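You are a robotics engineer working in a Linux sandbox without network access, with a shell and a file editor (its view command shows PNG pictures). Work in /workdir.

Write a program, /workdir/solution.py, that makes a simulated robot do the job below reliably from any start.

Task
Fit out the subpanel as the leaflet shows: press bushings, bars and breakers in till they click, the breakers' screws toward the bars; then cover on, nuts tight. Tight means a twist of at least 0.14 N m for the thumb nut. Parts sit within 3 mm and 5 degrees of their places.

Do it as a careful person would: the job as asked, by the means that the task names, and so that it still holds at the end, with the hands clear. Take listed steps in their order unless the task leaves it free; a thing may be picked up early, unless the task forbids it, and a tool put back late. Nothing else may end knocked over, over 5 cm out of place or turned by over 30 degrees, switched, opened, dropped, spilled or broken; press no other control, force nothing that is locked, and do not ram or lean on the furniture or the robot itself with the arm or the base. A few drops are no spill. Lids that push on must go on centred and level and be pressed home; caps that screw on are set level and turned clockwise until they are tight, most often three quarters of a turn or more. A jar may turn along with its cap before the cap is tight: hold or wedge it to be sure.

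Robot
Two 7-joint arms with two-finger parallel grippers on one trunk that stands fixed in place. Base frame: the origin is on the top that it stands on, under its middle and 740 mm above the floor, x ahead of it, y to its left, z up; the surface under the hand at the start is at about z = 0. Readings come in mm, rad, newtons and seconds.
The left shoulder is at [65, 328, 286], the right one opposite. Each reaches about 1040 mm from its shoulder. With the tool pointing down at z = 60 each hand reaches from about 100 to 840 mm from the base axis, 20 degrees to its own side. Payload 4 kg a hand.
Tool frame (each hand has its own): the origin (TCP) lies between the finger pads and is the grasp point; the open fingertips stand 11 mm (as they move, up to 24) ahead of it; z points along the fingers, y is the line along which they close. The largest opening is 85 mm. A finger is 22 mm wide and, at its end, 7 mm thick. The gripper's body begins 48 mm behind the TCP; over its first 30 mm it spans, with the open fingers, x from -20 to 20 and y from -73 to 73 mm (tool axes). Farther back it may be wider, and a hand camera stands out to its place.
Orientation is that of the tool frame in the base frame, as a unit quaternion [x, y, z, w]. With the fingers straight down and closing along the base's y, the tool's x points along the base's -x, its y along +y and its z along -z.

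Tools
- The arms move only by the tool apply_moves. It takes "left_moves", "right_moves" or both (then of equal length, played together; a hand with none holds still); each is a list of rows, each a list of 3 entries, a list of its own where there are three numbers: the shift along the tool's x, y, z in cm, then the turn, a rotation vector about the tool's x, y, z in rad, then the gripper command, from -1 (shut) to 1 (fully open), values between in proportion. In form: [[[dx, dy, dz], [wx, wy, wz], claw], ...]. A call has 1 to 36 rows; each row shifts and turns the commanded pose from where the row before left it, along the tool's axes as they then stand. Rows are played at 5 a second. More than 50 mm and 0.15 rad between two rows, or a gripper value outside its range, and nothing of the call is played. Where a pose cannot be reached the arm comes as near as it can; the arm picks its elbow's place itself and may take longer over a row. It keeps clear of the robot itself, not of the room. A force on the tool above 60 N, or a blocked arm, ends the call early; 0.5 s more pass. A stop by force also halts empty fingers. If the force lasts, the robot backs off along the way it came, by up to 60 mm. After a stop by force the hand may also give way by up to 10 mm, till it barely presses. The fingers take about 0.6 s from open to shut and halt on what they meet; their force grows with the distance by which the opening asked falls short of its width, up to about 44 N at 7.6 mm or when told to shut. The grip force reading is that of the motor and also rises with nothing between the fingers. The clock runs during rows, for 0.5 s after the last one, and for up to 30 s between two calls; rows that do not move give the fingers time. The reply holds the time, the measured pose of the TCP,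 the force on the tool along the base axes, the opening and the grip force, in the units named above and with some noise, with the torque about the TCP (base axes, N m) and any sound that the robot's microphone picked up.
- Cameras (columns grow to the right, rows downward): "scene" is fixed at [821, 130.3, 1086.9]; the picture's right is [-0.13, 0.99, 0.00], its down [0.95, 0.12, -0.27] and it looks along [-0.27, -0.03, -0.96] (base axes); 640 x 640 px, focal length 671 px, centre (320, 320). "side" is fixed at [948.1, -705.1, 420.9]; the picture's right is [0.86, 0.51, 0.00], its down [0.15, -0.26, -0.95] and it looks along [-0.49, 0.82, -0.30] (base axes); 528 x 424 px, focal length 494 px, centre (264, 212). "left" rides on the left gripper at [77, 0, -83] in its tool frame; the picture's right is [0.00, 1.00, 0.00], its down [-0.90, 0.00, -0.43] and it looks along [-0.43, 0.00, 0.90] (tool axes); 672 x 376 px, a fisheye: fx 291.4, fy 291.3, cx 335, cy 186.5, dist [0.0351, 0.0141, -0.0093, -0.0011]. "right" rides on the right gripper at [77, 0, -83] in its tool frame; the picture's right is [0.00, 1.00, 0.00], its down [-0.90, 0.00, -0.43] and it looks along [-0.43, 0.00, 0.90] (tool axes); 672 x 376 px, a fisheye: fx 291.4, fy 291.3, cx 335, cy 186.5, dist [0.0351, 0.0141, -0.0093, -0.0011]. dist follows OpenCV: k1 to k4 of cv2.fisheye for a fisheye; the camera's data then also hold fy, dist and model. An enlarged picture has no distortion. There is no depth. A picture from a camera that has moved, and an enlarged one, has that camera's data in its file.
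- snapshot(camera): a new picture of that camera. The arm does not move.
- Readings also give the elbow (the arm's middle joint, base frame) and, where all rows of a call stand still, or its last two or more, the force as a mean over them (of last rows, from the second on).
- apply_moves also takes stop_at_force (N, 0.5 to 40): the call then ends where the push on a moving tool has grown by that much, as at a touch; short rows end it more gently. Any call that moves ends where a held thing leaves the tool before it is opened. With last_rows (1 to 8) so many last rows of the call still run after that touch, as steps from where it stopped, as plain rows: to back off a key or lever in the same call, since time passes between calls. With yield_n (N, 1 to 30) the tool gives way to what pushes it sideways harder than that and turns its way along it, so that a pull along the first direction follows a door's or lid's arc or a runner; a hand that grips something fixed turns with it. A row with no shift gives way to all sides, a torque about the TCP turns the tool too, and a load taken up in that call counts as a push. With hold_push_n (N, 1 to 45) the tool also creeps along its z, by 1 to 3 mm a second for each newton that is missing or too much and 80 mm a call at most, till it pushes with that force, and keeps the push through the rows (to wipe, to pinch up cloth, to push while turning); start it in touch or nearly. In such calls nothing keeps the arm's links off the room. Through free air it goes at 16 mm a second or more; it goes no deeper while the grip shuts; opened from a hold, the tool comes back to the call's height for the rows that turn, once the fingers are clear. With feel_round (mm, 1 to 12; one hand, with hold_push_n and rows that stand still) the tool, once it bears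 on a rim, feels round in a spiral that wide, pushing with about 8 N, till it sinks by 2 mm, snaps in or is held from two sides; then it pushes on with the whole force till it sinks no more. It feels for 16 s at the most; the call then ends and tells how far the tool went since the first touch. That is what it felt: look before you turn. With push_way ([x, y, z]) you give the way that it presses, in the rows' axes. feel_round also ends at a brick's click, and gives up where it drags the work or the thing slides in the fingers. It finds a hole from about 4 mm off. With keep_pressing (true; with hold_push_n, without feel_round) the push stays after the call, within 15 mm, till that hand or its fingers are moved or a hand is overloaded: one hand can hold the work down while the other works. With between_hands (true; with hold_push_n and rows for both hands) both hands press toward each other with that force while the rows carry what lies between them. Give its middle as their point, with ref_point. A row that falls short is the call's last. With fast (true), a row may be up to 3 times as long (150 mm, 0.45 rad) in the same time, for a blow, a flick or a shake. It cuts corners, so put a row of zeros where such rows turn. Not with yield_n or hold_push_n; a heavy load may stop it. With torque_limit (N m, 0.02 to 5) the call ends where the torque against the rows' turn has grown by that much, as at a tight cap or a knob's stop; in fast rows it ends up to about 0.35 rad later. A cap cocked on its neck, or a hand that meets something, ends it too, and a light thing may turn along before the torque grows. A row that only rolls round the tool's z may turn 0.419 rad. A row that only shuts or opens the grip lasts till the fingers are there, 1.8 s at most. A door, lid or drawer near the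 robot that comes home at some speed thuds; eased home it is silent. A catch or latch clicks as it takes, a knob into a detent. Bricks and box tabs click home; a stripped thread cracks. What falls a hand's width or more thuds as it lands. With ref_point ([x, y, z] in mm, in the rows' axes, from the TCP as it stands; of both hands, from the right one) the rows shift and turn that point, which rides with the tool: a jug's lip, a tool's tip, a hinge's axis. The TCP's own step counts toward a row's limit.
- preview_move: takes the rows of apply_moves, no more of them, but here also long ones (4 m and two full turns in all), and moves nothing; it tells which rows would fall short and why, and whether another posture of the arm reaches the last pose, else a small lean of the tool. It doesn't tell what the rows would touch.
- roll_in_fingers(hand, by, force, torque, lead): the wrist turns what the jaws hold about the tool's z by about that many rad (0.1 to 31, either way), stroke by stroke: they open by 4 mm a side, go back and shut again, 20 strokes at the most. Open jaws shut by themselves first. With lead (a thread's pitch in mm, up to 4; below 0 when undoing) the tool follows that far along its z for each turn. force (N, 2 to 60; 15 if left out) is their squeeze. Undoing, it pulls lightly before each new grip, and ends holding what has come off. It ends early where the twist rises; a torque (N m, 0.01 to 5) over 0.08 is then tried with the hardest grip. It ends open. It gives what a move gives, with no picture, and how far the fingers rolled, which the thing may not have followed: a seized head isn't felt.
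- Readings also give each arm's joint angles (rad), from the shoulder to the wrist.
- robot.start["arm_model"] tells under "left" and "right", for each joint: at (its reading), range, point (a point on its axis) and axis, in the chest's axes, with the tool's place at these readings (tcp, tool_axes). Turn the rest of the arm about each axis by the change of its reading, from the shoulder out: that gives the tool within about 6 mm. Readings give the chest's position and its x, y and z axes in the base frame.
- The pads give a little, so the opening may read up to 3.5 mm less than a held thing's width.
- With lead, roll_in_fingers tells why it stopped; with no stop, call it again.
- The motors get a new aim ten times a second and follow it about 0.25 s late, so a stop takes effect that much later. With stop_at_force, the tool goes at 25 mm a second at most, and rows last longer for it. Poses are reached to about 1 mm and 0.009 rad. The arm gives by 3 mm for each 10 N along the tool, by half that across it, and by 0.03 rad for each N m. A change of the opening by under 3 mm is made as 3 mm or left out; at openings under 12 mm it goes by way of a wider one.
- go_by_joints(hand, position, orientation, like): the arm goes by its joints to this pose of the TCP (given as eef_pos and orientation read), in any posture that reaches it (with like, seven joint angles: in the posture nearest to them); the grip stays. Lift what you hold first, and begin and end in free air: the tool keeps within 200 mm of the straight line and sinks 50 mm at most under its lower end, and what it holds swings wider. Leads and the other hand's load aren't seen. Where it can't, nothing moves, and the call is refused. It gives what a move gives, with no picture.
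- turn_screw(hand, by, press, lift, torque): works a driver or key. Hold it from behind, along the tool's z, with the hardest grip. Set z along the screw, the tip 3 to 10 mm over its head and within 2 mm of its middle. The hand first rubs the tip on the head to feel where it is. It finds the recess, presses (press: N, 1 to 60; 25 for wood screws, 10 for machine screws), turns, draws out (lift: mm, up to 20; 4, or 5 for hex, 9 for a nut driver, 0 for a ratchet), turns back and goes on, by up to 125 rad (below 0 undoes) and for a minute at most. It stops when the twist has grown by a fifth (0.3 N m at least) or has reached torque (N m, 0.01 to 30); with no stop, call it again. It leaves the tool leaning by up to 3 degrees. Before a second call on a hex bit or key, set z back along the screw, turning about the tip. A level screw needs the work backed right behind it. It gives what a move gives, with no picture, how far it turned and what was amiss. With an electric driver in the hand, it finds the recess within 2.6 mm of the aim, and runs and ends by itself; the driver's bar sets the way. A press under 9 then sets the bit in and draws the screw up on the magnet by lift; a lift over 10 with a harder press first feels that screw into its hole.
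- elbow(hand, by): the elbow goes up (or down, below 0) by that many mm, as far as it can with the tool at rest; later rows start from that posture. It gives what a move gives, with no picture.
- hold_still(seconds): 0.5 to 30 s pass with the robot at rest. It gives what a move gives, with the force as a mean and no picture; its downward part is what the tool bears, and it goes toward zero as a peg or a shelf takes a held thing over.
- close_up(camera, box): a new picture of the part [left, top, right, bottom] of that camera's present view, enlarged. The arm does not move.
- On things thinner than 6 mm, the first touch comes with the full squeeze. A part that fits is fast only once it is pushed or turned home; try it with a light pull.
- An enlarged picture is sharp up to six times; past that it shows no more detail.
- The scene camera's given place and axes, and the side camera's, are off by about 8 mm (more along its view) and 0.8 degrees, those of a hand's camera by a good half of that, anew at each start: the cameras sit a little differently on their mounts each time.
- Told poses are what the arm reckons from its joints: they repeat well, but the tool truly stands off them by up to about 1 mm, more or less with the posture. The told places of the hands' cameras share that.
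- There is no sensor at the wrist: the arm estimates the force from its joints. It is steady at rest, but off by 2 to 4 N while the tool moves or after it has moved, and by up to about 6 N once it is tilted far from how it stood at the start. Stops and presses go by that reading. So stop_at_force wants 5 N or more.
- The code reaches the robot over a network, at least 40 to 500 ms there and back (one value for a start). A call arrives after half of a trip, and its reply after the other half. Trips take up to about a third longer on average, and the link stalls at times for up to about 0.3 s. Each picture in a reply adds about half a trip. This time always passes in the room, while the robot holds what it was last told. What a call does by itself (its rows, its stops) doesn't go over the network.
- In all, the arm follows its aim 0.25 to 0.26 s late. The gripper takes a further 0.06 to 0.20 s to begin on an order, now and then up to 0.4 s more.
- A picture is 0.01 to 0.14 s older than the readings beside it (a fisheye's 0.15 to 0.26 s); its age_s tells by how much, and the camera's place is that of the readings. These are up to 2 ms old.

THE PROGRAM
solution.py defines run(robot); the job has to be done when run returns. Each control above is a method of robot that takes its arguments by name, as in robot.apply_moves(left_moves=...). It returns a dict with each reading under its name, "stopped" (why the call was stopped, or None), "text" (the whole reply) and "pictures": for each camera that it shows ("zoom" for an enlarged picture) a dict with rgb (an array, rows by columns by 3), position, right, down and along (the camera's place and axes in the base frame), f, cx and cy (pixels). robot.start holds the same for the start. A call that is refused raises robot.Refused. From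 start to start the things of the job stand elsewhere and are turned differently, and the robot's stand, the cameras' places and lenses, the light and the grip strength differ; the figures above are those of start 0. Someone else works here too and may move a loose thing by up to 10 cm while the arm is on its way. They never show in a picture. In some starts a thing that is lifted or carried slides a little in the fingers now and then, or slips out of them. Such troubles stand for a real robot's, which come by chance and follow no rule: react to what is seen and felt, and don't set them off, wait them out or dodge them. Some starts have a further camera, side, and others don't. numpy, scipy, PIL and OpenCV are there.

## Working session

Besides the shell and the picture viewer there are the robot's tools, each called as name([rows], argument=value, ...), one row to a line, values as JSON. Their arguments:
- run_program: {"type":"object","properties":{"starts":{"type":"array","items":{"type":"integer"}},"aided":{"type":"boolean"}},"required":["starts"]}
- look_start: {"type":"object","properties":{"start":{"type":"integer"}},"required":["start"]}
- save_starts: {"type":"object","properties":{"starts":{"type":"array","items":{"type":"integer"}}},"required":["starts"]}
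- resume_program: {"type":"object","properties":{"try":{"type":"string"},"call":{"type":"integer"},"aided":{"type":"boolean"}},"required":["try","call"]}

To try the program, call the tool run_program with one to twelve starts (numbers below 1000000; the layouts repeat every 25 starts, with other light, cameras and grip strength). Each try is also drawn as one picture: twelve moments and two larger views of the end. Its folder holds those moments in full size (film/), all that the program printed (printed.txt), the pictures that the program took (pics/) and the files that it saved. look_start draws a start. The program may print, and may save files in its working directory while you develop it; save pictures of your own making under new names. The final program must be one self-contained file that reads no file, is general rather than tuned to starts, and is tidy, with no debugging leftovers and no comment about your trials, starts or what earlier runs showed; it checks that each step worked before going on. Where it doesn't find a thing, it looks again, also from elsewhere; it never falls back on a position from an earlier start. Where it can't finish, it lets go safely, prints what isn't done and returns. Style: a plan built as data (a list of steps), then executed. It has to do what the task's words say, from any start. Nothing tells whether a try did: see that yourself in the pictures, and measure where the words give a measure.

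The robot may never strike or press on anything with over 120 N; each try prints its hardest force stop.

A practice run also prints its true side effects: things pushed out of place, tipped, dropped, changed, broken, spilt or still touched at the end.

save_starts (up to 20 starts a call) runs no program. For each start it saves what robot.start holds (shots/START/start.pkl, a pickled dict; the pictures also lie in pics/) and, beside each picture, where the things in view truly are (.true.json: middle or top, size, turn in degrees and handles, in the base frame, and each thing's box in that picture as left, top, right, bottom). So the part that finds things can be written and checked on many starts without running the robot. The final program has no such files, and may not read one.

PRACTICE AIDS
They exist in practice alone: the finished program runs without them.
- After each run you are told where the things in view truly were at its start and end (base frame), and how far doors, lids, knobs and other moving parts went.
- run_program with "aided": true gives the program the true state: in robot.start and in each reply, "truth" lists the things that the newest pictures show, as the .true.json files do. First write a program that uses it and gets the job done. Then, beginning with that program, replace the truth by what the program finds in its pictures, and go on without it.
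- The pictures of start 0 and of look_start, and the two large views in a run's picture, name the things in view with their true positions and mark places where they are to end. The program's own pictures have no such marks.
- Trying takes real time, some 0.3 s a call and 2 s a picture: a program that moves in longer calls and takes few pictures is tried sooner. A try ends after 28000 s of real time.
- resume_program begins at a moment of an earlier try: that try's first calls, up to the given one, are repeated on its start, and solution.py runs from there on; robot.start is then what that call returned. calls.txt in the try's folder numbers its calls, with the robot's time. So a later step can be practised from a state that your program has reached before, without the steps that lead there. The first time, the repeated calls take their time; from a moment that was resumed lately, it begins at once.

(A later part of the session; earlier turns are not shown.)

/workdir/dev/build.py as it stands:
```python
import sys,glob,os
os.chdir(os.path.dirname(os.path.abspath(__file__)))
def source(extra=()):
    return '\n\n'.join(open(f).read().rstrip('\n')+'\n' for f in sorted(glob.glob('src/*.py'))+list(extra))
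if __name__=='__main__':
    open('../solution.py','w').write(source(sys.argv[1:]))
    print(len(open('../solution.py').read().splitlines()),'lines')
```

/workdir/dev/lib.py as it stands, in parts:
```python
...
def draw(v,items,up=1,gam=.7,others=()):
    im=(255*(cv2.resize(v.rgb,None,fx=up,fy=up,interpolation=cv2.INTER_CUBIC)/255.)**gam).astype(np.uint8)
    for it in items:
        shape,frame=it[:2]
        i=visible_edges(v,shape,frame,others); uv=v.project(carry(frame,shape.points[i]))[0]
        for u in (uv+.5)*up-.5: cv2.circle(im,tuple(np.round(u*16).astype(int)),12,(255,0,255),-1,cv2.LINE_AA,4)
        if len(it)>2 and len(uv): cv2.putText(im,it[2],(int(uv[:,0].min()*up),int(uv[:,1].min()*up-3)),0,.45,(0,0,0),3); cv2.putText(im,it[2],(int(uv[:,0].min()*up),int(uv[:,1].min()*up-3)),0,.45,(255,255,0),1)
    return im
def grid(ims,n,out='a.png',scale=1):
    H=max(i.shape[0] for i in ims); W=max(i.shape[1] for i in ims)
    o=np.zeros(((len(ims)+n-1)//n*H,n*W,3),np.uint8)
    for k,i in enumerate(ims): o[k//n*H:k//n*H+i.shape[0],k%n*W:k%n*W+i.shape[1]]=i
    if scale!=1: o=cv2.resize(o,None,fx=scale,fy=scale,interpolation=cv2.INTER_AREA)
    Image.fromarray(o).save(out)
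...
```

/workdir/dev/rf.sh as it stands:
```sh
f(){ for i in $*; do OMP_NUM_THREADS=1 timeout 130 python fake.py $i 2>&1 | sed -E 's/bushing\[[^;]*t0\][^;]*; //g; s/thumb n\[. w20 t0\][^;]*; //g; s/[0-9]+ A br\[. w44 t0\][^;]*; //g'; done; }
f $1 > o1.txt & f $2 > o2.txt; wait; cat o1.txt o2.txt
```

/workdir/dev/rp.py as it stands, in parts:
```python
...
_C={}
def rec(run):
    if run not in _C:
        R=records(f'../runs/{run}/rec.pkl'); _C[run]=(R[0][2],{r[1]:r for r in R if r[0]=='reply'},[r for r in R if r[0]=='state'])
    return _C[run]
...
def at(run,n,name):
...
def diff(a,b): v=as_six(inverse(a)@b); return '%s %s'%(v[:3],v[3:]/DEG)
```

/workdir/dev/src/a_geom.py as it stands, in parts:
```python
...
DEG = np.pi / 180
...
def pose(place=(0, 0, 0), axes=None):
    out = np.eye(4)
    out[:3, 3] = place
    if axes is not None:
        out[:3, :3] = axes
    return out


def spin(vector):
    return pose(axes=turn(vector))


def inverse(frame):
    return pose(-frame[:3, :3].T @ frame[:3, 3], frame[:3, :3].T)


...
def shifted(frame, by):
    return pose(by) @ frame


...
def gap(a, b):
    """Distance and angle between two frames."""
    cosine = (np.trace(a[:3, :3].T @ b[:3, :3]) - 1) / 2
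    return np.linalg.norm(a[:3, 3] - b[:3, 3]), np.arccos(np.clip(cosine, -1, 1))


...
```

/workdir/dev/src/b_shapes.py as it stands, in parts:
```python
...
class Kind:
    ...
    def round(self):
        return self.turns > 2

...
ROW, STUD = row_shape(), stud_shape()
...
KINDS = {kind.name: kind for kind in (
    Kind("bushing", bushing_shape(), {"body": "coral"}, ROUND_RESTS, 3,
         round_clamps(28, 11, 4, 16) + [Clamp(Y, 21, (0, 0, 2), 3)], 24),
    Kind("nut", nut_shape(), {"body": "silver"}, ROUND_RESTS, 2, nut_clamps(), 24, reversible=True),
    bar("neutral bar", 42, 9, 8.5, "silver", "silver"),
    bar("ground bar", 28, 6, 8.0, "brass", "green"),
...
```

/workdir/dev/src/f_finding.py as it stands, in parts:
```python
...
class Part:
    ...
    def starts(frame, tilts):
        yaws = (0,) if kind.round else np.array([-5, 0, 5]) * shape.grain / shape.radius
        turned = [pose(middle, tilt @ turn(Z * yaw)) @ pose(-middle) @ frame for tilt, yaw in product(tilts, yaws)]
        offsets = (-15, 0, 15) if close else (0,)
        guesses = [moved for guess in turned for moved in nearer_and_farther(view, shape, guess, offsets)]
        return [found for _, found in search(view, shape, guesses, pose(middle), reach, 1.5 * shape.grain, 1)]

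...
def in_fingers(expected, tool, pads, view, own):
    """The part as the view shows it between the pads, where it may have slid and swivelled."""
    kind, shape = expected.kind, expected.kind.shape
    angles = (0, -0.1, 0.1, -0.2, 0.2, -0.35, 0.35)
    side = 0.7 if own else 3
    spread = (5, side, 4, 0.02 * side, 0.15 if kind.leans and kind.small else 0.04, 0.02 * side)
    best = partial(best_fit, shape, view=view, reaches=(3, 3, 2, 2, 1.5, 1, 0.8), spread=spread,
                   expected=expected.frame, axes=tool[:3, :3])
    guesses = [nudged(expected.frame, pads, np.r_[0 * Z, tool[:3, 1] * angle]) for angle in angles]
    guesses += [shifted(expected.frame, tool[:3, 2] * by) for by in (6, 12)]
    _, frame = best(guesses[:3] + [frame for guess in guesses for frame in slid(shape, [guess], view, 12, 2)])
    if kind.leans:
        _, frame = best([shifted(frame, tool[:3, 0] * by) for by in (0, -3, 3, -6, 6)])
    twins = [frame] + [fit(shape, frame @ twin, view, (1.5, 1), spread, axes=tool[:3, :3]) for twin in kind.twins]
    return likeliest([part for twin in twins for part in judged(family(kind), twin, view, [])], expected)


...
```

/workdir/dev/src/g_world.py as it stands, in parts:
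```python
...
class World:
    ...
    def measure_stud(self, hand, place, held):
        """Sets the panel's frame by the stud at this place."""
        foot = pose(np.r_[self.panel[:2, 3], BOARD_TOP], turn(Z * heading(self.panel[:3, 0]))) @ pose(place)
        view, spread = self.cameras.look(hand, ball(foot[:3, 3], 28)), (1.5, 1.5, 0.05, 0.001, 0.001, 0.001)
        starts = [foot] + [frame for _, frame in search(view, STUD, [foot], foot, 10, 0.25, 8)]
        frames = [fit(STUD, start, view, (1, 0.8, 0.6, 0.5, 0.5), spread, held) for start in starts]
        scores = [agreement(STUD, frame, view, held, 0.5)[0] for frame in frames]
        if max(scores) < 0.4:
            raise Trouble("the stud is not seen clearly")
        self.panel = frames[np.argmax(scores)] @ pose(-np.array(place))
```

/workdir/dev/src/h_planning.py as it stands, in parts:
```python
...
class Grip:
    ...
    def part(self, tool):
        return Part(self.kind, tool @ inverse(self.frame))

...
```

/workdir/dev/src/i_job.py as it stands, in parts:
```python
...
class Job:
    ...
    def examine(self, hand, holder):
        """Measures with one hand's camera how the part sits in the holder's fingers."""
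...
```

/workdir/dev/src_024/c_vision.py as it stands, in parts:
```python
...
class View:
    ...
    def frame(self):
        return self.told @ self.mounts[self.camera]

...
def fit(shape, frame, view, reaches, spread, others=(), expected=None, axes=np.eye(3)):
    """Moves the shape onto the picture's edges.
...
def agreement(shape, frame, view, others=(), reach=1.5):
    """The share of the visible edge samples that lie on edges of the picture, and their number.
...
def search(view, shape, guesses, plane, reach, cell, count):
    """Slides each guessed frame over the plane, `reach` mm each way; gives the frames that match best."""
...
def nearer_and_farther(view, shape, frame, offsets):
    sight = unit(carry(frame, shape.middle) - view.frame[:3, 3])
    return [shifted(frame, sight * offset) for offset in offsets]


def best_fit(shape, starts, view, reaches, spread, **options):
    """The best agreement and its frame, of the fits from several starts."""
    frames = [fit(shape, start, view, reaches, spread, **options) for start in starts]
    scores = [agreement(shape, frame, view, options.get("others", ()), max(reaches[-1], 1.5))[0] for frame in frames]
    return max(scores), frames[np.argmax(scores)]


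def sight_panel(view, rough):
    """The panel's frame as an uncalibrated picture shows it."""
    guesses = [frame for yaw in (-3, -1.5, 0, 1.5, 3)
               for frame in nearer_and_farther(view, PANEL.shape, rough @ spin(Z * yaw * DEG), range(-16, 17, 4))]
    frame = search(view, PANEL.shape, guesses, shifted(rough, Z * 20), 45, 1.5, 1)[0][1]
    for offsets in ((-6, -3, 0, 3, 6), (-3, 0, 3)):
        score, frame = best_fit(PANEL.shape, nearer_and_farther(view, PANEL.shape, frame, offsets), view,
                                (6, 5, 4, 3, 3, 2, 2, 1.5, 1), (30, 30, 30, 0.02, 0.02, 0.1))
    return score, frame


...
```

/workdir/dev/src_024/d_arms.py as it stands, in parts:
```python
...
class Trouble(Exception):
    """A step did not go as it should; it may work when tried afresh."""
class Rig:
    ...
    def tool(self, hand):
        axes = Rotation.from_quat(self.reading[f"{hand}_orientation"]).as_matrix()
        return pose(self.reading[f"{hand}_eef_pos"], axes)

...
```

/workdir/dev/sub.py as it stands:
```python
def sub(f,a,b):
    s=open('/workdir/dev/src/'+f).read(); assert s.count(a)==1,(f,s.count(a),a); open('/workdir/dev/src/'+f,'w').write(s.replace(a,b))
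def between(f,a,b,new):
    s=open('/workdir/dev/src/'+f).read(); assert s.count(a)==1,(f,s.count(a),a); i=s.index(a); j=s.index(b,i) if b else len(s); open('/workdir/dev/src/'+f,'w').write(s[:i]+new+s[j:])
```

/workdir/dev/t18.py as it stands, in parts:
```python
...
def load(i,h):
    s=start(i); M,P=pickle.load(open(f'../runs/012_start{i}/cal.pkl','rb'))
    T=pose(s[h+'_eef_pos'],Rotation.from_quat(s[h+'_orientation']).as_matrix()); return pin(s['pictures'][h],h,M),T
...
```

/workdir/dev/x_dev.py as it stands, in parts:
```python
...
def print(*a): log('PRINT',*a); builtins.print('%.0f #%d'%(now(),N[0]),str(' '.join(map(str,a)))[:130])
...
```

View /workdir/dev/a.png

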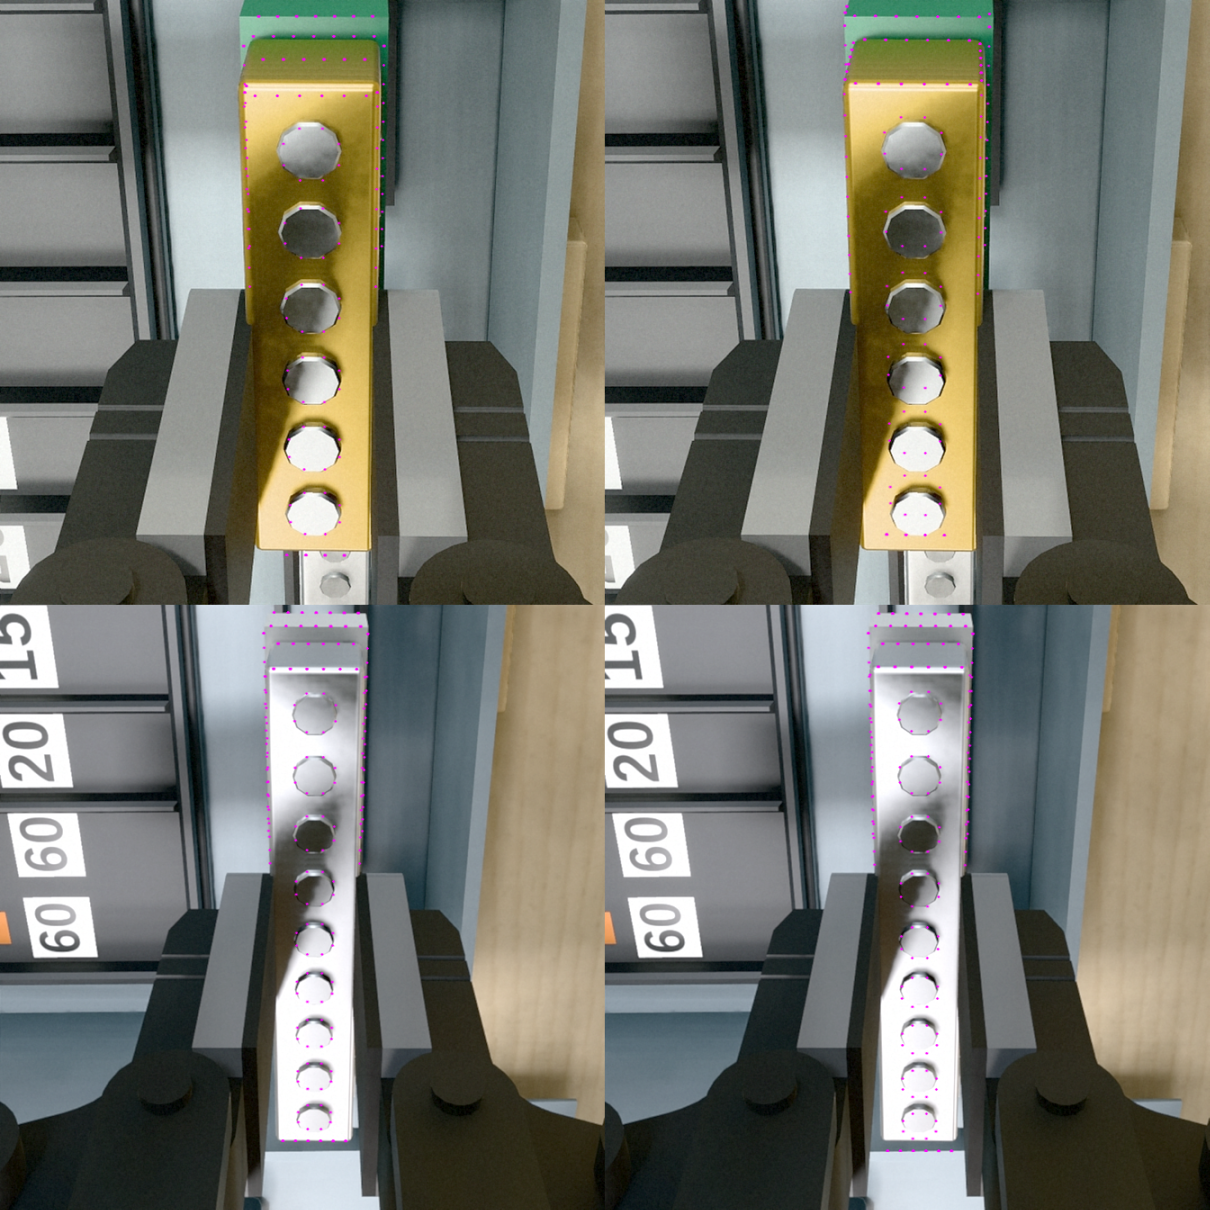

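```bash
cd /workdir/dev; cat /tmp/bash_jobs.1000/fbb1f72c4bdd/stdout; grep -n "best_fit" src/*.py; cat > t77.py <<'E'
# collects own/other in-hand views with a pose reference from the truth where there is one
from rp import *
from rp import _C
import re
out=[]
for run in sorted(r for r in os.listdir('../runs') if re.match('02[34]',r)):
  S=rec(run)[2]; R=rec(run)[1]
  for i,r in enumerate(S):
    if r[2]=='examine':
      n=r[1]; hand,holder=r[3][:2]; k,f,w,st=r[4]['held'][holder]
      if n+1 not in R or not R[n+1][3].get('pictures'): continue
      x=R[n+1][3]; T=x.get('truth',[])
      rd=r[4]['reading']; tool=pose(rd[holder+'_eef_pos'],Rotation.from_quat(rd[holder+'_orientation']).as_matrix())
      e=Part(KINDS[k],tool@inverse(f)); t=min(T,key=lambda t:np.linalg.norm(e.middle-t['centre']),default=None)
      out.append((run,n,k,hand==holder,t and np.linalg.norm(e.middle-t['centre'])))
      if len(out)==8: print(t)
  _C.clear()
print(len(out),sum(o[4] is not None and o[4]<20 for o in out))
E
OMP_NUM_THREADS=1 python t77.py
```

```text
src/c_vision.py:245:def best_fit(shape, starts, view, reaches, spread, **options):
src/c_vision.py:258:        score, frame = best_fit(PANEL.shape, nearer_and_farther(view, PANEL.shape, frame, offsets), view,
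src/c_vision.py:269:    return best_fit(PADS, starts, view, (2, 2, 1.5, 1, 1, 0.7, 0.7), (8, 8, 8, 0.01, 0.01, 0.01))
src/f_finding.py:195:            _, best = best_fit(shape, starts, view, (3, 2, 1.5), (10, 10, 0.3, 0.002, 0.002, 0.1), others=others)
src/f_finding.py:250:    best = partial(best_fit, shape, view=view, reaches=(3, 3, 2, 2, 1.5, 1, 0.8), spread=spread,
src/f_finding.py:264:    _, frame = best_fit(kind.shape, starts, view, (3, 3, 2, 2, 1.5, 1), (5, 5, 2, 0.05, 0.05, 0.05),
src/g_world.py:246:        return best_fit(shape, starts, view, (4, 3, 3, 2, 1.5, 1.5, 1, 1), spread, expected=frame, others=screens)
{'name': 'double breaker', 'centre': [611.0, -156.0, 132.0], 'size': [50.0, 72.0, 65.0], 'yaw': -90.0, 'tilt': 53, 'foot_top_z': [92.0, 172.0]}
443 443
```

```bash
cd /workdir/dev; cat > t78.py <<'E'
# in-hand fits against the truth: python t78.py OUT REGEX [kindfilter]
from rp import *
from rp import _C
import re
out={}
for run in sorted(r for r in os.listdir('../runs') if re.match(sys.argv[2],r)):
  S=rec(run)[2]; R=rec(run)[1]
  for i,r in enumerate(S):
    if r[2]=='examine':
      n=r[1]; hand,holder=r[3][:2]; k=r[4]['held'][holder][0]
      if n+1 not in R or not R[n+1][3].get('pictures') or not re.search(sys.argv[3] if sys.argv[3:] else '',k): continue
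      j=at(run,n,'examine'); tool=j.rig.tool(holder); e=j.held[holder].part(tool); t0=time.process_time()
      T=min(R[n+1][3]['truth'],key=lambda t:np.linalg.norm(e.middle-t['centre']))
      try: seen=j.examine(hand,holder)
      except Trouble as x: print(run,n,x); continue
      out[run,n]=dict(kind=k,own=hand==holder,e=tool[:3,:3].T@(seen.middle-T['centre']),tilt=np.arccos(seen.frame[2,2])/DEG,tt=T.get('tilt',0),score=seen.score,frame=seen.frame,cpu=time.process_time()-t0,strict=agreement(seen.kind.shape,seen.frame,j.views[-1],(),0.7)[0])
  _C.clear()
pickle.dump(out,open(sys.argv[1],'wb'))
E
cat > r78.sh <<'E'
(OMP_NUM_THREADS=1 python t78.py $1_a.pkl '023' $2 & OMP_NUM_THREADS=1 python t78.py $1_b.pkl '024' $2; wait)
python - $1 <<'F'
import pickle,sys,numpy as np
np.set_printoptions(precision=2,suppress=True)
O={**pickle.load(open(sys.argv[1]+'_a.pkl','rb')),**pickle.load(open(sys.argv[1]+'_b.pkl','rb'))}
g=lambda k:'single' if k[:2] in('15','20','30') else k
for k,own in sorted({(g(o['kind']),o['own']) for o in O.values()}):
    G={key:o for key,o in O.items() if (g(o['kind']),o['own'])==(k,own)}; E=np.array([o['e'] for o in G.values()]); m=np.median(E,0)
    print('%-12s'%k,'own' if own else 'oth',len(G),'med',m,'sd',np.clip(E-m,-4,4).std(0),'strict %.3f'%np.mean([o['strict'] for o in G.values()]),'cpu %.1f'%np.mean([o['cpu'] for o in G.values()]),
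      ' '.join('%s#%d:%.1f'%(key[0][2]+key[0][9:],key[1],np.linalg.norm(o['e']-m)) for key,o in G.items() if np.linalg.norm(o['e']-m)>2.2))
F
E
sleep 200; cat /tmp/bash_jobs.1000/fbb1f72c4bdd/stdout; ps aux | grep t65 | head -3
```

```text
agent    11166  0.0  0.0   4320  2644 ?        S    23:46   0:00 grep t65
```

```bash
cd /workdir/dev; cat /tmp/bash_jobs.1000/fbb1f72c4bdd/stdout; time bash r78.sh h0
```

```text
15 A breaker good 88 score p5/50 [0.49, 0.7] cpu 1.1 bad 2 | none there: [0.0, 0.0, 0.0, 0.0]
20 A breaker good 83 score p5/50 [0.58, 0.69] cpu 0.8 bad 0 | none there: [0.36, 0.37, 0.37, 0.38]
30 A breaker good 48 score p5/50 [0.58, 0.74] cpu 0.7 bad 1 | none there: [0.45, 0.47, 0.5, 0.69]
60 A breaker good 25 score p5/50 [0.53, 0.73] cpu 1.0 bad 1 | none there: [0.51, 0.84]
bushing good 92 score p5/50 [0.55, 0.81] cpu 0.2 bad 1 | none there: [0.46]
ground bar good 72 score p5/50 [0.63, 0.87] cpu 8.3 bad 0 | none there: [0.33]
neutral bar good 53 score p5/50 [0.7, 0.77] cpu 9.1 bad 2 | none there: [0.36, 0.59]
nut good 58 score p5/50 [0.59, 0.68] cpu 0.1 bad 0 | none there: [0.38, 0.49, 0.49, 0.52]
2_start14 147 dis bush bush [-0.1  0.1  3.6] tilt 0/0 s0.88
2_start14 257 dis neut neut [-1.1  0.1  4. ] tilt 12/0 s0.69
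2_start14 575 dis 15 A 15 A [12.7 61.9  3.8] tilt 126/0 s0.45
2_start14 580 ins 15 A 15 A [-0.7 -5.7 -4.3] tilt 90/90 s0.67
2_start2 849 dis 30 A 30 A [31.6 18.  -0.2] tilt 148/0 s0.44
2_start20 359 ins 60 A 60 A [-1.2 -3.4 -5. ] tilt 88/90 s0.55
4_start26 213 ins neut neut [-1.6  0.4  0.5] tilt 178/0 s0.63
60 A breaker oth 4 med [-0.71  0.37 -1.02] sd [0.69 1.52 0.77] strict 0.762 cpu 1.0 39#244:3.4
60 A breaker own 21 med [-0.03  0.14  0.32] sd [1.47 1.25 0.47] strict 0.670 cpu 0.9 315#245:2.4 33#287:3.5 429#282:2.2 432#219:2.5 441#268:2.3 447#250:2.4 449#244:2.6
bushing      own 72 med [-0.08 -0.09 -0.01] sd [0.85 0.71 0.45] strict 0.767 cpu 0.5 449#56:2.3 449#95:2.2
cover        own 26 med [-0.   -0.19  0.54] sd [1.05 1.16 0.65] strict 0.613 cpu 0.8 316#574:2.8 427#593:2.6 441#554:2.4
ground bar   oth 20 med [ 0.07 -0.16 -0.51] sd [1.12 1.05 0.83] strict 0.919 cpu 1.1 312#231:3.1 39#196:3.4
ground bar   own 21 med [ 0.45  0.03 -1.19] sd [1.13 0.92 0.98] strict 0.886 cpu 0.9 316#251:2.7 316#254:3.1 32#221:4.1 430#250:2.6
neutral bar  oth 21 med [ 0.32  0.34 -0.81] sd [1.89 1.57 1.45] strict 0.811 cpu 1.0 312#184:2.9 314#158:7.1 323#171:2.3 425#175:30.0 425#177:26.4 426#294:3.3 427#167:9.7 448#160:2.9
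neutral bar  own 25 med [ 0.34  0.21 -0.86] sd [1.13 1.18 0.75] strict 0.815 cpu 0.9 323#183:2.8 39#151:3.3 432#144:2.9 445#145:3.0 448#172:2.4 448#178:2.2
nut          oth 1 med [-1.87  0.27 -0.42] sd [0. 0. 0.] strict 0.833 cpu 0.4 
nut          own 41 med [-0.91 -0.14  0.55] sd [1.43 0.84 0.6 ] strict 0.740 cpu 0.4 32#904:2.5 33#704:3.9 427#619:4.1 429#588:2.2 445#565:3.2 447#574:3.3 448#601:2.6
single       oth 71 med [-0.04 -0.02 -0.47] sd [0.65 0.89 0.83] strict 0.666 cpu 1.0 316#387:3.0 317#305:2.3 317#307:2.3 430#522:2.5 430#572:2.4 431#501:2.4
single       own 120 med [ 0.18  0.03 -0.24] sd [1.43 1.17 0.67] strict 0.697 cpu 0.8 312#320:2.3 313#308:2.3 314#303:3.0 315#398:2.3 316#316:2.3 316#430:2.3 317#498:2.3 33#320:3.9 33#356:2.6 33#387:3.6 33#419:3.8 39#286:2.8 39#313:2.9 39#342:3.1 39#373:3.3 429#448:2.6 430#429:3.2 431#305:2.2 431#337:2.2 431#417:2.5 431#513:2.6 432#263:3.1 432#292:3.0 432#320:3.8 432#348:2.8 432#443:3.1 441#300:2.9 441#420:2.4 445#286:3.0 445#334:3.1 445#374:2.9 445#400:3.0 445#470:3.9 447#281:2.3 447#474:2.3 449#276:2.6 449#307:2.8 449#355:2.9 449#387:3.8
real	3m35.026s
user	6m29.531s
sys	0m2.608s
```

```bash
cd /workdir/dev; cp -r src src_025a; python - <<'E'
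from sub import *
between('c_vision.py','def best_fit','def sight_panel','''def best_fit(shape, starts, view, reaches, spread, others=(), within=1.5, **options):
    """The best agreement and its frame, of the fits from several starts."""
    frames = [fit(shape, start, view, reaches, spread, others, **options) for start in starts]
    scores = [agreement(shape, frame, view, others, within)[0] for frame in frames]
    return max(scores), frames[np.argmax(scores)]


''')
between('g_world.py','''        frames = [fit(STUD''',None,'''        score, foot = best_fit(STUD, starts, view, (1, 0.8, 0.6, 0.5, 0.5), spread, held, 0.5)
        if score < 0.4:
            raise Trouble("the stud is not seen clearly")
        self.panel = foot @ pose(-np.array(place))
''')
sub('f_finding.py','''    best = partial(best_fit, shape, view=view, reaches=(3, 3, 2, 2, 1.5, 1, 0.8), spread=spread,
                   expected=expected.frame, axes=tool[:3, :3])
''','''    best = partial(best_fit, shape, view=view, reaches=(3, 3, 2, 2, 1.5, 1, 0.8), spread=spread,
                   within=0.9, expected=expected.frame, axes=tool[:3, :3])
''')
sub('f_finding.py','''        _, frame = best([shifted(frame, tool[:3, 0] * by) for by in (0, -3, 3, -6, 6)])
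''','''        _, frame = best([shifted(frame, tool[:3, 0] * by) for by in (0, -3, 3, -6, 6)])
        _, frame = best(nearer_and_farther(view, shape, frame, (0, -2, 2, -4, 4)), reaches=(1.5, 1.5, 1, 1, 0.8))
''')
E
grep -n "best_fit" src/*.py | cut -c1-170; time bash r78.sh h1 | cut -c1-220
```

```text
src/c_vision.py:245:def best_fit(shape, starts, view, reaches, spread, others=(), within=1.5, **options):
src/c_vision.py:258:        score, frame = best_fit(PANEL.shape, nearer_and_farther(view, PANEL.shape, frame, offsets), view,
src/c_vision.py:269:    return best_fit(PADS, starts, view, (2, 2, 1.5, 1, 1, 0.7, 0.7), (8, 8, 8, 0.01, 0.01, 0.01))
src/f_finding.py:195:            _, best = best_fit(shape, starts, view, (3, 2, 1.5), (10, 10, 0.3, 0.002, 0.002, 0.1), others=others)
src/f_finding.py:250:    best = partial(best_fit, shape, view=view, reaches=(3, 3, 2, 2, 1.5, 1, 0.8), spread=spread,
src/f_finding.py:265:    _, frame = best_fit(kind.shape, starts, view, (3, 3, 2, 2, 1.5, 1), (5, 5, 2, 0.05, 0.05, 0.05),
src/g_world.py:246:        return best_fit(shape, starts, view, (4, 3, 3, 2, 1.5, 1.5, 1, 1), spread, expected=frame, others=screens)
src/g_world.py:270:        score, foot = best_fit(STUD, starts, view, (1, 0.8, 0.6, 0.5, 0.5), spread, held, 0.5)
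60 A breaker oth 4 med [-0.64  0.37 -1.05] sd [0.7  1.52 0.75] strict 0.761 cpu 1.3 39#244:3.3
60 A breaker own 21 med [-0.19  0.12  0.33] sd [1.56 1.24 0.44] strict 0.680 cpu 1.0 315#245:2.5 33#287:3.6 429#282:2.6 432#219:2.5 447#250:2.9 449#244:2.8
bushing      own 72 med [-0.09 -0.09 -0.  ] sd [0.85 0.71 0.45] strict 0.767 cpu 0.5 449#56:2.3 449#95:2.2
cover        own 26 med [-0.15 -0.19  0.52] sd [1.03 1.14 0.57] strict 0.625 cpu 0.9 316#574:2.9 427#593:2.6 441#554:2.3
ground bar   oth 20 med [ 0.26 -0.39 -0.55] sd [1.12 1.1  0.85] strict 0.920 cpu 1.2 312#231:3.2 39#196:3.5 449#201:2.6
ground bar   own 21 med [ 0.22 -0.03 -0.98] sd [1.43 0.93 1.01] strict 0.890 cpu 1.0 312#240:2.4 316#251:2.8 316#254:3.4 32#221:7.5 430#250:2.6
neutral bar  oth 21 med [ 0.53  0.34 -0.81] sd [1.95 1.59 1.34] strict 0.814 cpu 1.1 312#184:3.0 314#158:6.9 425#175:29.4 425#177:26.6 426#294:3.4 427#167:9.5 448#160:3.0
neutral bar  own 25 med [ 0.35  0.21 -0.85] sd [1.15 1.16 0.78] strict 0.818 cpu 0.9 323#183:2.7 39#151:3.2 432#144:2.9 445#145:3.0 448#172:2.4
nut          oth 1 med [-1.95  0.13 -0.16] sd [0. 0. 0.] strict 0.833 cpu 0.5 
nut          own 41 med [-0.91 -0.14  0.55] sd [1.43 0.84 0.6 ] strict 0.740 cpu 0.4 32#904:2.5 33#704:3.9 427#619:4.1 429#588:2.2 445#565:3.2 447#574:3.3 448#601:2.6
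single       oth 71 med [-0.04 -0.05 -0.42] sd [0.66 0.88 0.84] strict 0.673 cpu 1.1 316#387:3.0 317#305:2.3 317#307:2.3 430#522:2.5 430#572:2.5 430#641:2.3 431#501:2.3
single       own 120 med [ 0.18  0.04 -0.24] sd [1.43 1.18 0.63] strict 0.702 cpu 0.8 312#320:2.3 313#308:2.3 314#272:2.2 314#303:3.5 315#398:2.2 316#316:2.3 316#430:2.5 317#447:2.2 317#498:2.2 33#320:3.9 33#356:2.3 33#3
real	3m48.843s
user	6m57.802s
sys	0m2.576s
```

```bash
cd /workdir/dev; cat > t76.py <<'E'
from rp import *
import lib
ims=[]
run,n='023_start2',221
S=rec(run)[2]; i=[i for i,r in enumerate(S) if r[1]==n and r[2]=='examine'][0]
j=at(run,n,'examine'); hand,holder=j.args[:2]; tool=j.rig.tool(holder); e=j.held[holder].part(tool)
T=min(rec(run)[1][n+1][3]['truth'],key=lambda t:np.linalg.norm(e.middle-t['centre'])); print(T, e.frame[:3,:3].T@(T['centre']-e.middle))
seen=j.examine(hand,holder); old=tool@inverse(S[i+1][4]['held'][holder][1]); v=j.views[-1]; sh=seen.kind.shape
print(diff(e.frame,old),diff(e.frame,seen.frame))
C=[]
for dx,dz,p in product((-4,-2,0,2),(-6,-4,-2,0),(0,.05,.1,.15)):
    f=fit(sh,e.frame@pose((dx,0,dz))@spin(Y*p),v,(1.5,1.5,1,1,.8),(5,.7,4,.014,.15,.014),expected=e.frame,axes=tool[:3,:3]); C.append((agreement(sh,f,v,(),.9)[0],f))
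C.sort(key=lambda c:-c[0]); U=[]
for s,f in C:
    if all(gap(f,g)[0]>.7 for _,g in U): U.append((s,f))
for s,f in U[:6]: print('%.3f'%s,diff(e.frame,f))
grid([draw(v,[(sh,f)]) for f in [seen.frame]+[f for _,f in U[:2]]],3,scale=.8)
E
OMP_NUM_THREADS=1 python t76.py
```

```text
{'name': 'ground terminal bar', 'centre': [548.0, 48.0, 101.0], 'size': [56.0, 14.0, 21.0], 'yaw': 45.0, 'tilt': 2, 'foot_top_z': [89.0, 112.0]} [ 1.9 -0.2 -0.1]
[-3.   0.2 -3.4] [ 0.3  5.1 -0. ] [-3.7  0.4 -4.8] [0.1 5.5 0. ]
0.925 [ 1.7 -0.   0.8] [-0.1  1.6 -0.2]
0.925 [ 2.4 -0.   1.5] [-0.1 -0.  -0.2]
0.905 [ 1.2 -0.1  0.2] [0.  2.2 0.1]
0.864 [ 2.3 -0.1 -0.5] [-0.2 -1.6 -0.1]
0.835 [ 1.  -0.1 -1.8] [ 0.2  0.9 -0. ]
0.815 [-3.6  0.3 -4.5] [0.3 5.9 0.2]
```

View /workdir/dev/a.png

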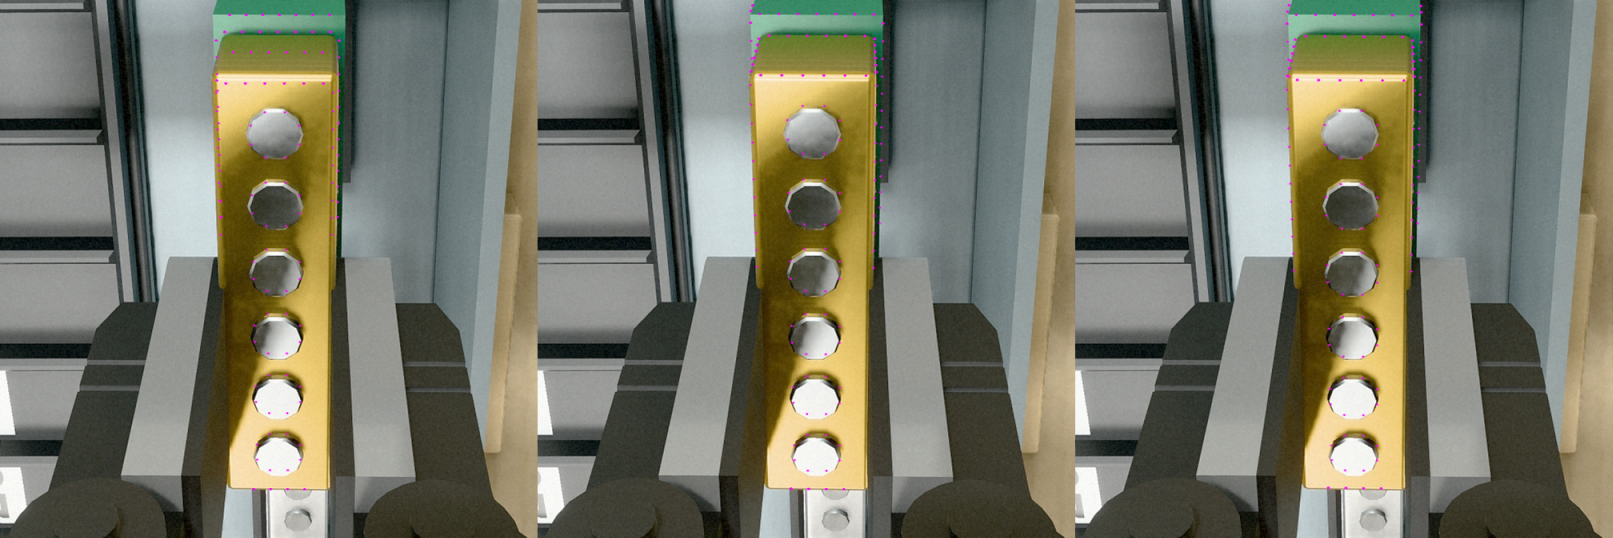

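```bash
cd /workdir/dev; python - <<'E'
from sub import *
sub('f_finding.py','''        _, frame = best(nearer_and_farther(view, shape, frame, (0, -2, 2, -4, 4)), reaches=(1.5, 1.5, 1, 1, 0.8))
''','''        nearby = [shifted(expected.frame, tool[:3, :3] @ (x, 0, z)) for x, z in product((0, -2, 2), repeat=2)]
        _, frame = best(nearer_and_farther(view, shape, frame, (0, -2, 2, -4, 4)) + nearby, reaches=(1.5, 1.5, 1, 0.8))
''')
E
time bash r78.sh h2 "bar|cover|60" | cut -c1-220; awk 'length>120{print FILENAME": "FNR}' src/*.py; python - <<'E'
import pickle,numpy as np
L=lambda n:{**pickle.load(open(n+'_a.pkl','rb')),**pickle.load(open(n+'_b.pkl','rb'))}
a,b=L('h0'),L('h2')
for k in b:
    d=np.linalg.norm(a[k]['e']-b[k]['e'])
    if d>1: print(k,b[k]['kind'],b[k]['own'],a[k]['e'].round(1),b[k]['e'].round(1),'%.2f %.2f'%(a[k]['strict'],b[k]['strict']))
E
```

```text
60 A breaker oth 4 med [-0.61  0.37 -1.03] sd [0.69 1.52 0.74] strict 0.761 cpu 1.6 39#244:3.3
60 A breaker own 21 med [-0.2   0.14  0.33] sd [1.55 1.24 0.45] strict 0.679 cpu 1.2 315#245:2.5 33#287:3.6 429#282:2.6 432#219:2.5 447#250:2.9 449#244:2.8
cover        own 26 med [ 0.   -0.16  0.52] sd [1.03 1.15 0.6 ] strict 0.624 cpu 1.1 316#574:2.8 427#593:2.5 430#727:2.2 441#554:2.4
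ground bar   oth 20 med [ 0.07 -0.17 -0.51] sd [1.13 1.11 0.86] strict 0.921 cpu 1.4 312#231:3.1 39#196:3.4 449#201:2.3
ground bar   own 21 med [ 0.24 -0.03 -0.91] sd [1.05 0.92 0.44] strict 0.896 cpu 1.2 316#251:2.8 316#254:3.3 430#250:2.6
neutral bar  oth 21 med [ 0.53  0.44 -0.65] sd [1.95 1.6  1.27] strict 0.813 cpu 1.4 312#184:3.1 314#158:7.0 323#171:2.2 425#175:22.1 425#177:26.6 426#294:3.5 427#167:9.4 448#160:2.9
neutral bar  own 25 med [ 0.35  0.21 -0.85] sd [1.15 1.16 0.7 ] strict 0.819 cpu 1.1 323#183:2.8 39#151:3.2 432#144:2.9 445#145:3.0 448#172:2.4
('023_start12', 240) ground bar True [ 2.1 -0.1 -2.4] [ 1.1 -0.  -1.2] 0.90 0.91
('023_start16', 176) neutral bar True [-0.3  0.  -2.6] [-0.6 -0.  -1.1] 0.81 0.82
('023_start2', 221) ground bar True [-1.1 -0.5  2.5] [ 0.1 -0.1 -0.8] 0.78 0.91
('023_start2', 797) cover True [ 1.   1.1 -1. ] [ 0.8  0.3 -0.1] 0.44 0.69
('024_start25', 175) neutral bar False [26.9 13.5 -5.3] [17.9 13.5 -4.3] 0.49 0.51
('024_start25', 177) neutral bar False [23.2 13.1 -3.5] [23.7 13.4 -1.7] 0.46 0.45
('024_start29', 184) neutral bar False [ 0.6 -0.6 -0.8] [ 1.5  1.  -0.7] 0.84 0.84
real	1m39.745s
user	3m8.438s
sys	0m1.191s
```

```bash
cd /workdir/dev; (OMP_NUM_THREADS=1 timeout 400 python t47.py 024_start25 024_start26 024_start27 024_start30 024_start47 024_start48 > o1.txt 2>&1 & OMP_NUM_THREADS=1 timeout 400 python t47.py 024_start29 024_start31 024_start32 024_start41 024_start45 024_start49 > o2.txt 2>&1; wait); cat o1.txt o2.txt; bash rf.sh "0" "6" | cut -c1-300 | tail -12
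```

```text
024_start25 [] 
024_start26 [] 
024_start27 [] 30 A br x1: 0.44/99 0.41/1; 20 A br x2: 0.44/1 0.39/99 0.26/11
024_start30 [] 30 A br x1: 0.46/1
024_start47 [] 15 A br x1: 0.43/7
024_start48 [] 30 A br x1: 0.37/2; 15 A br x1: 0.51/1
024_start29 [] 20 A br x1: 0.54/1; 15 A br x1: 0.48/2
024_start31 [] 30 A br x1: 0.53/1; 20 A br x1: 0.49/2; 15 A br x1: 0.51/3
024_start32 [] neutral x1: 0.54/4 0.36/99 0.27/99; 20 A br x1: 0.54/1
024_start41 [] 
024_start45 [] neutral x1: 0.51/1
024_start49 [] neutral x1: 0.51/5; 15 A br x1: 0.49/4
neutral[L w12 t0] 28s/1.3; ground [L w56 t3 R w12 t45] 69s/12.8; 20 A br[L w72 t0 R w44 t45] 55s/6.9; 20 A br[L w72 t19 R w44 t60] 47s/3.7; cover[R w12 t0] 28s/0.5; 
== start 0 robot 536 s 267 calls {'joints': 1, 'elbow': 5}
neutral[L w12 t0] 29s/1.2; ground [L w56 t16 R w12 t60] 62s/7.2; 15 A br[L w72 t4 R w44 t45] 58s/2.5; 20 A br[L w72 t0 R w44 t45] 50s/2.9; 15 A br[R w72 t8 L w44 t37] 67s/2.4; cover[R w12 t0] 28s/0.4; 
== start 6 robot 577 s 282 calls {'elbow': 8}
```

```bash
cd /workdir/dev; rm -rf src_025a; cp -r src src_025; python build.py x_dev.py; python -c "import ast;ast.parse(open('/workdir/solution.py').read())"; df -h /workdir | tail -1
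```

```text
2615 lines
/dev/vda        252G  8.2G   73G  11% /
```

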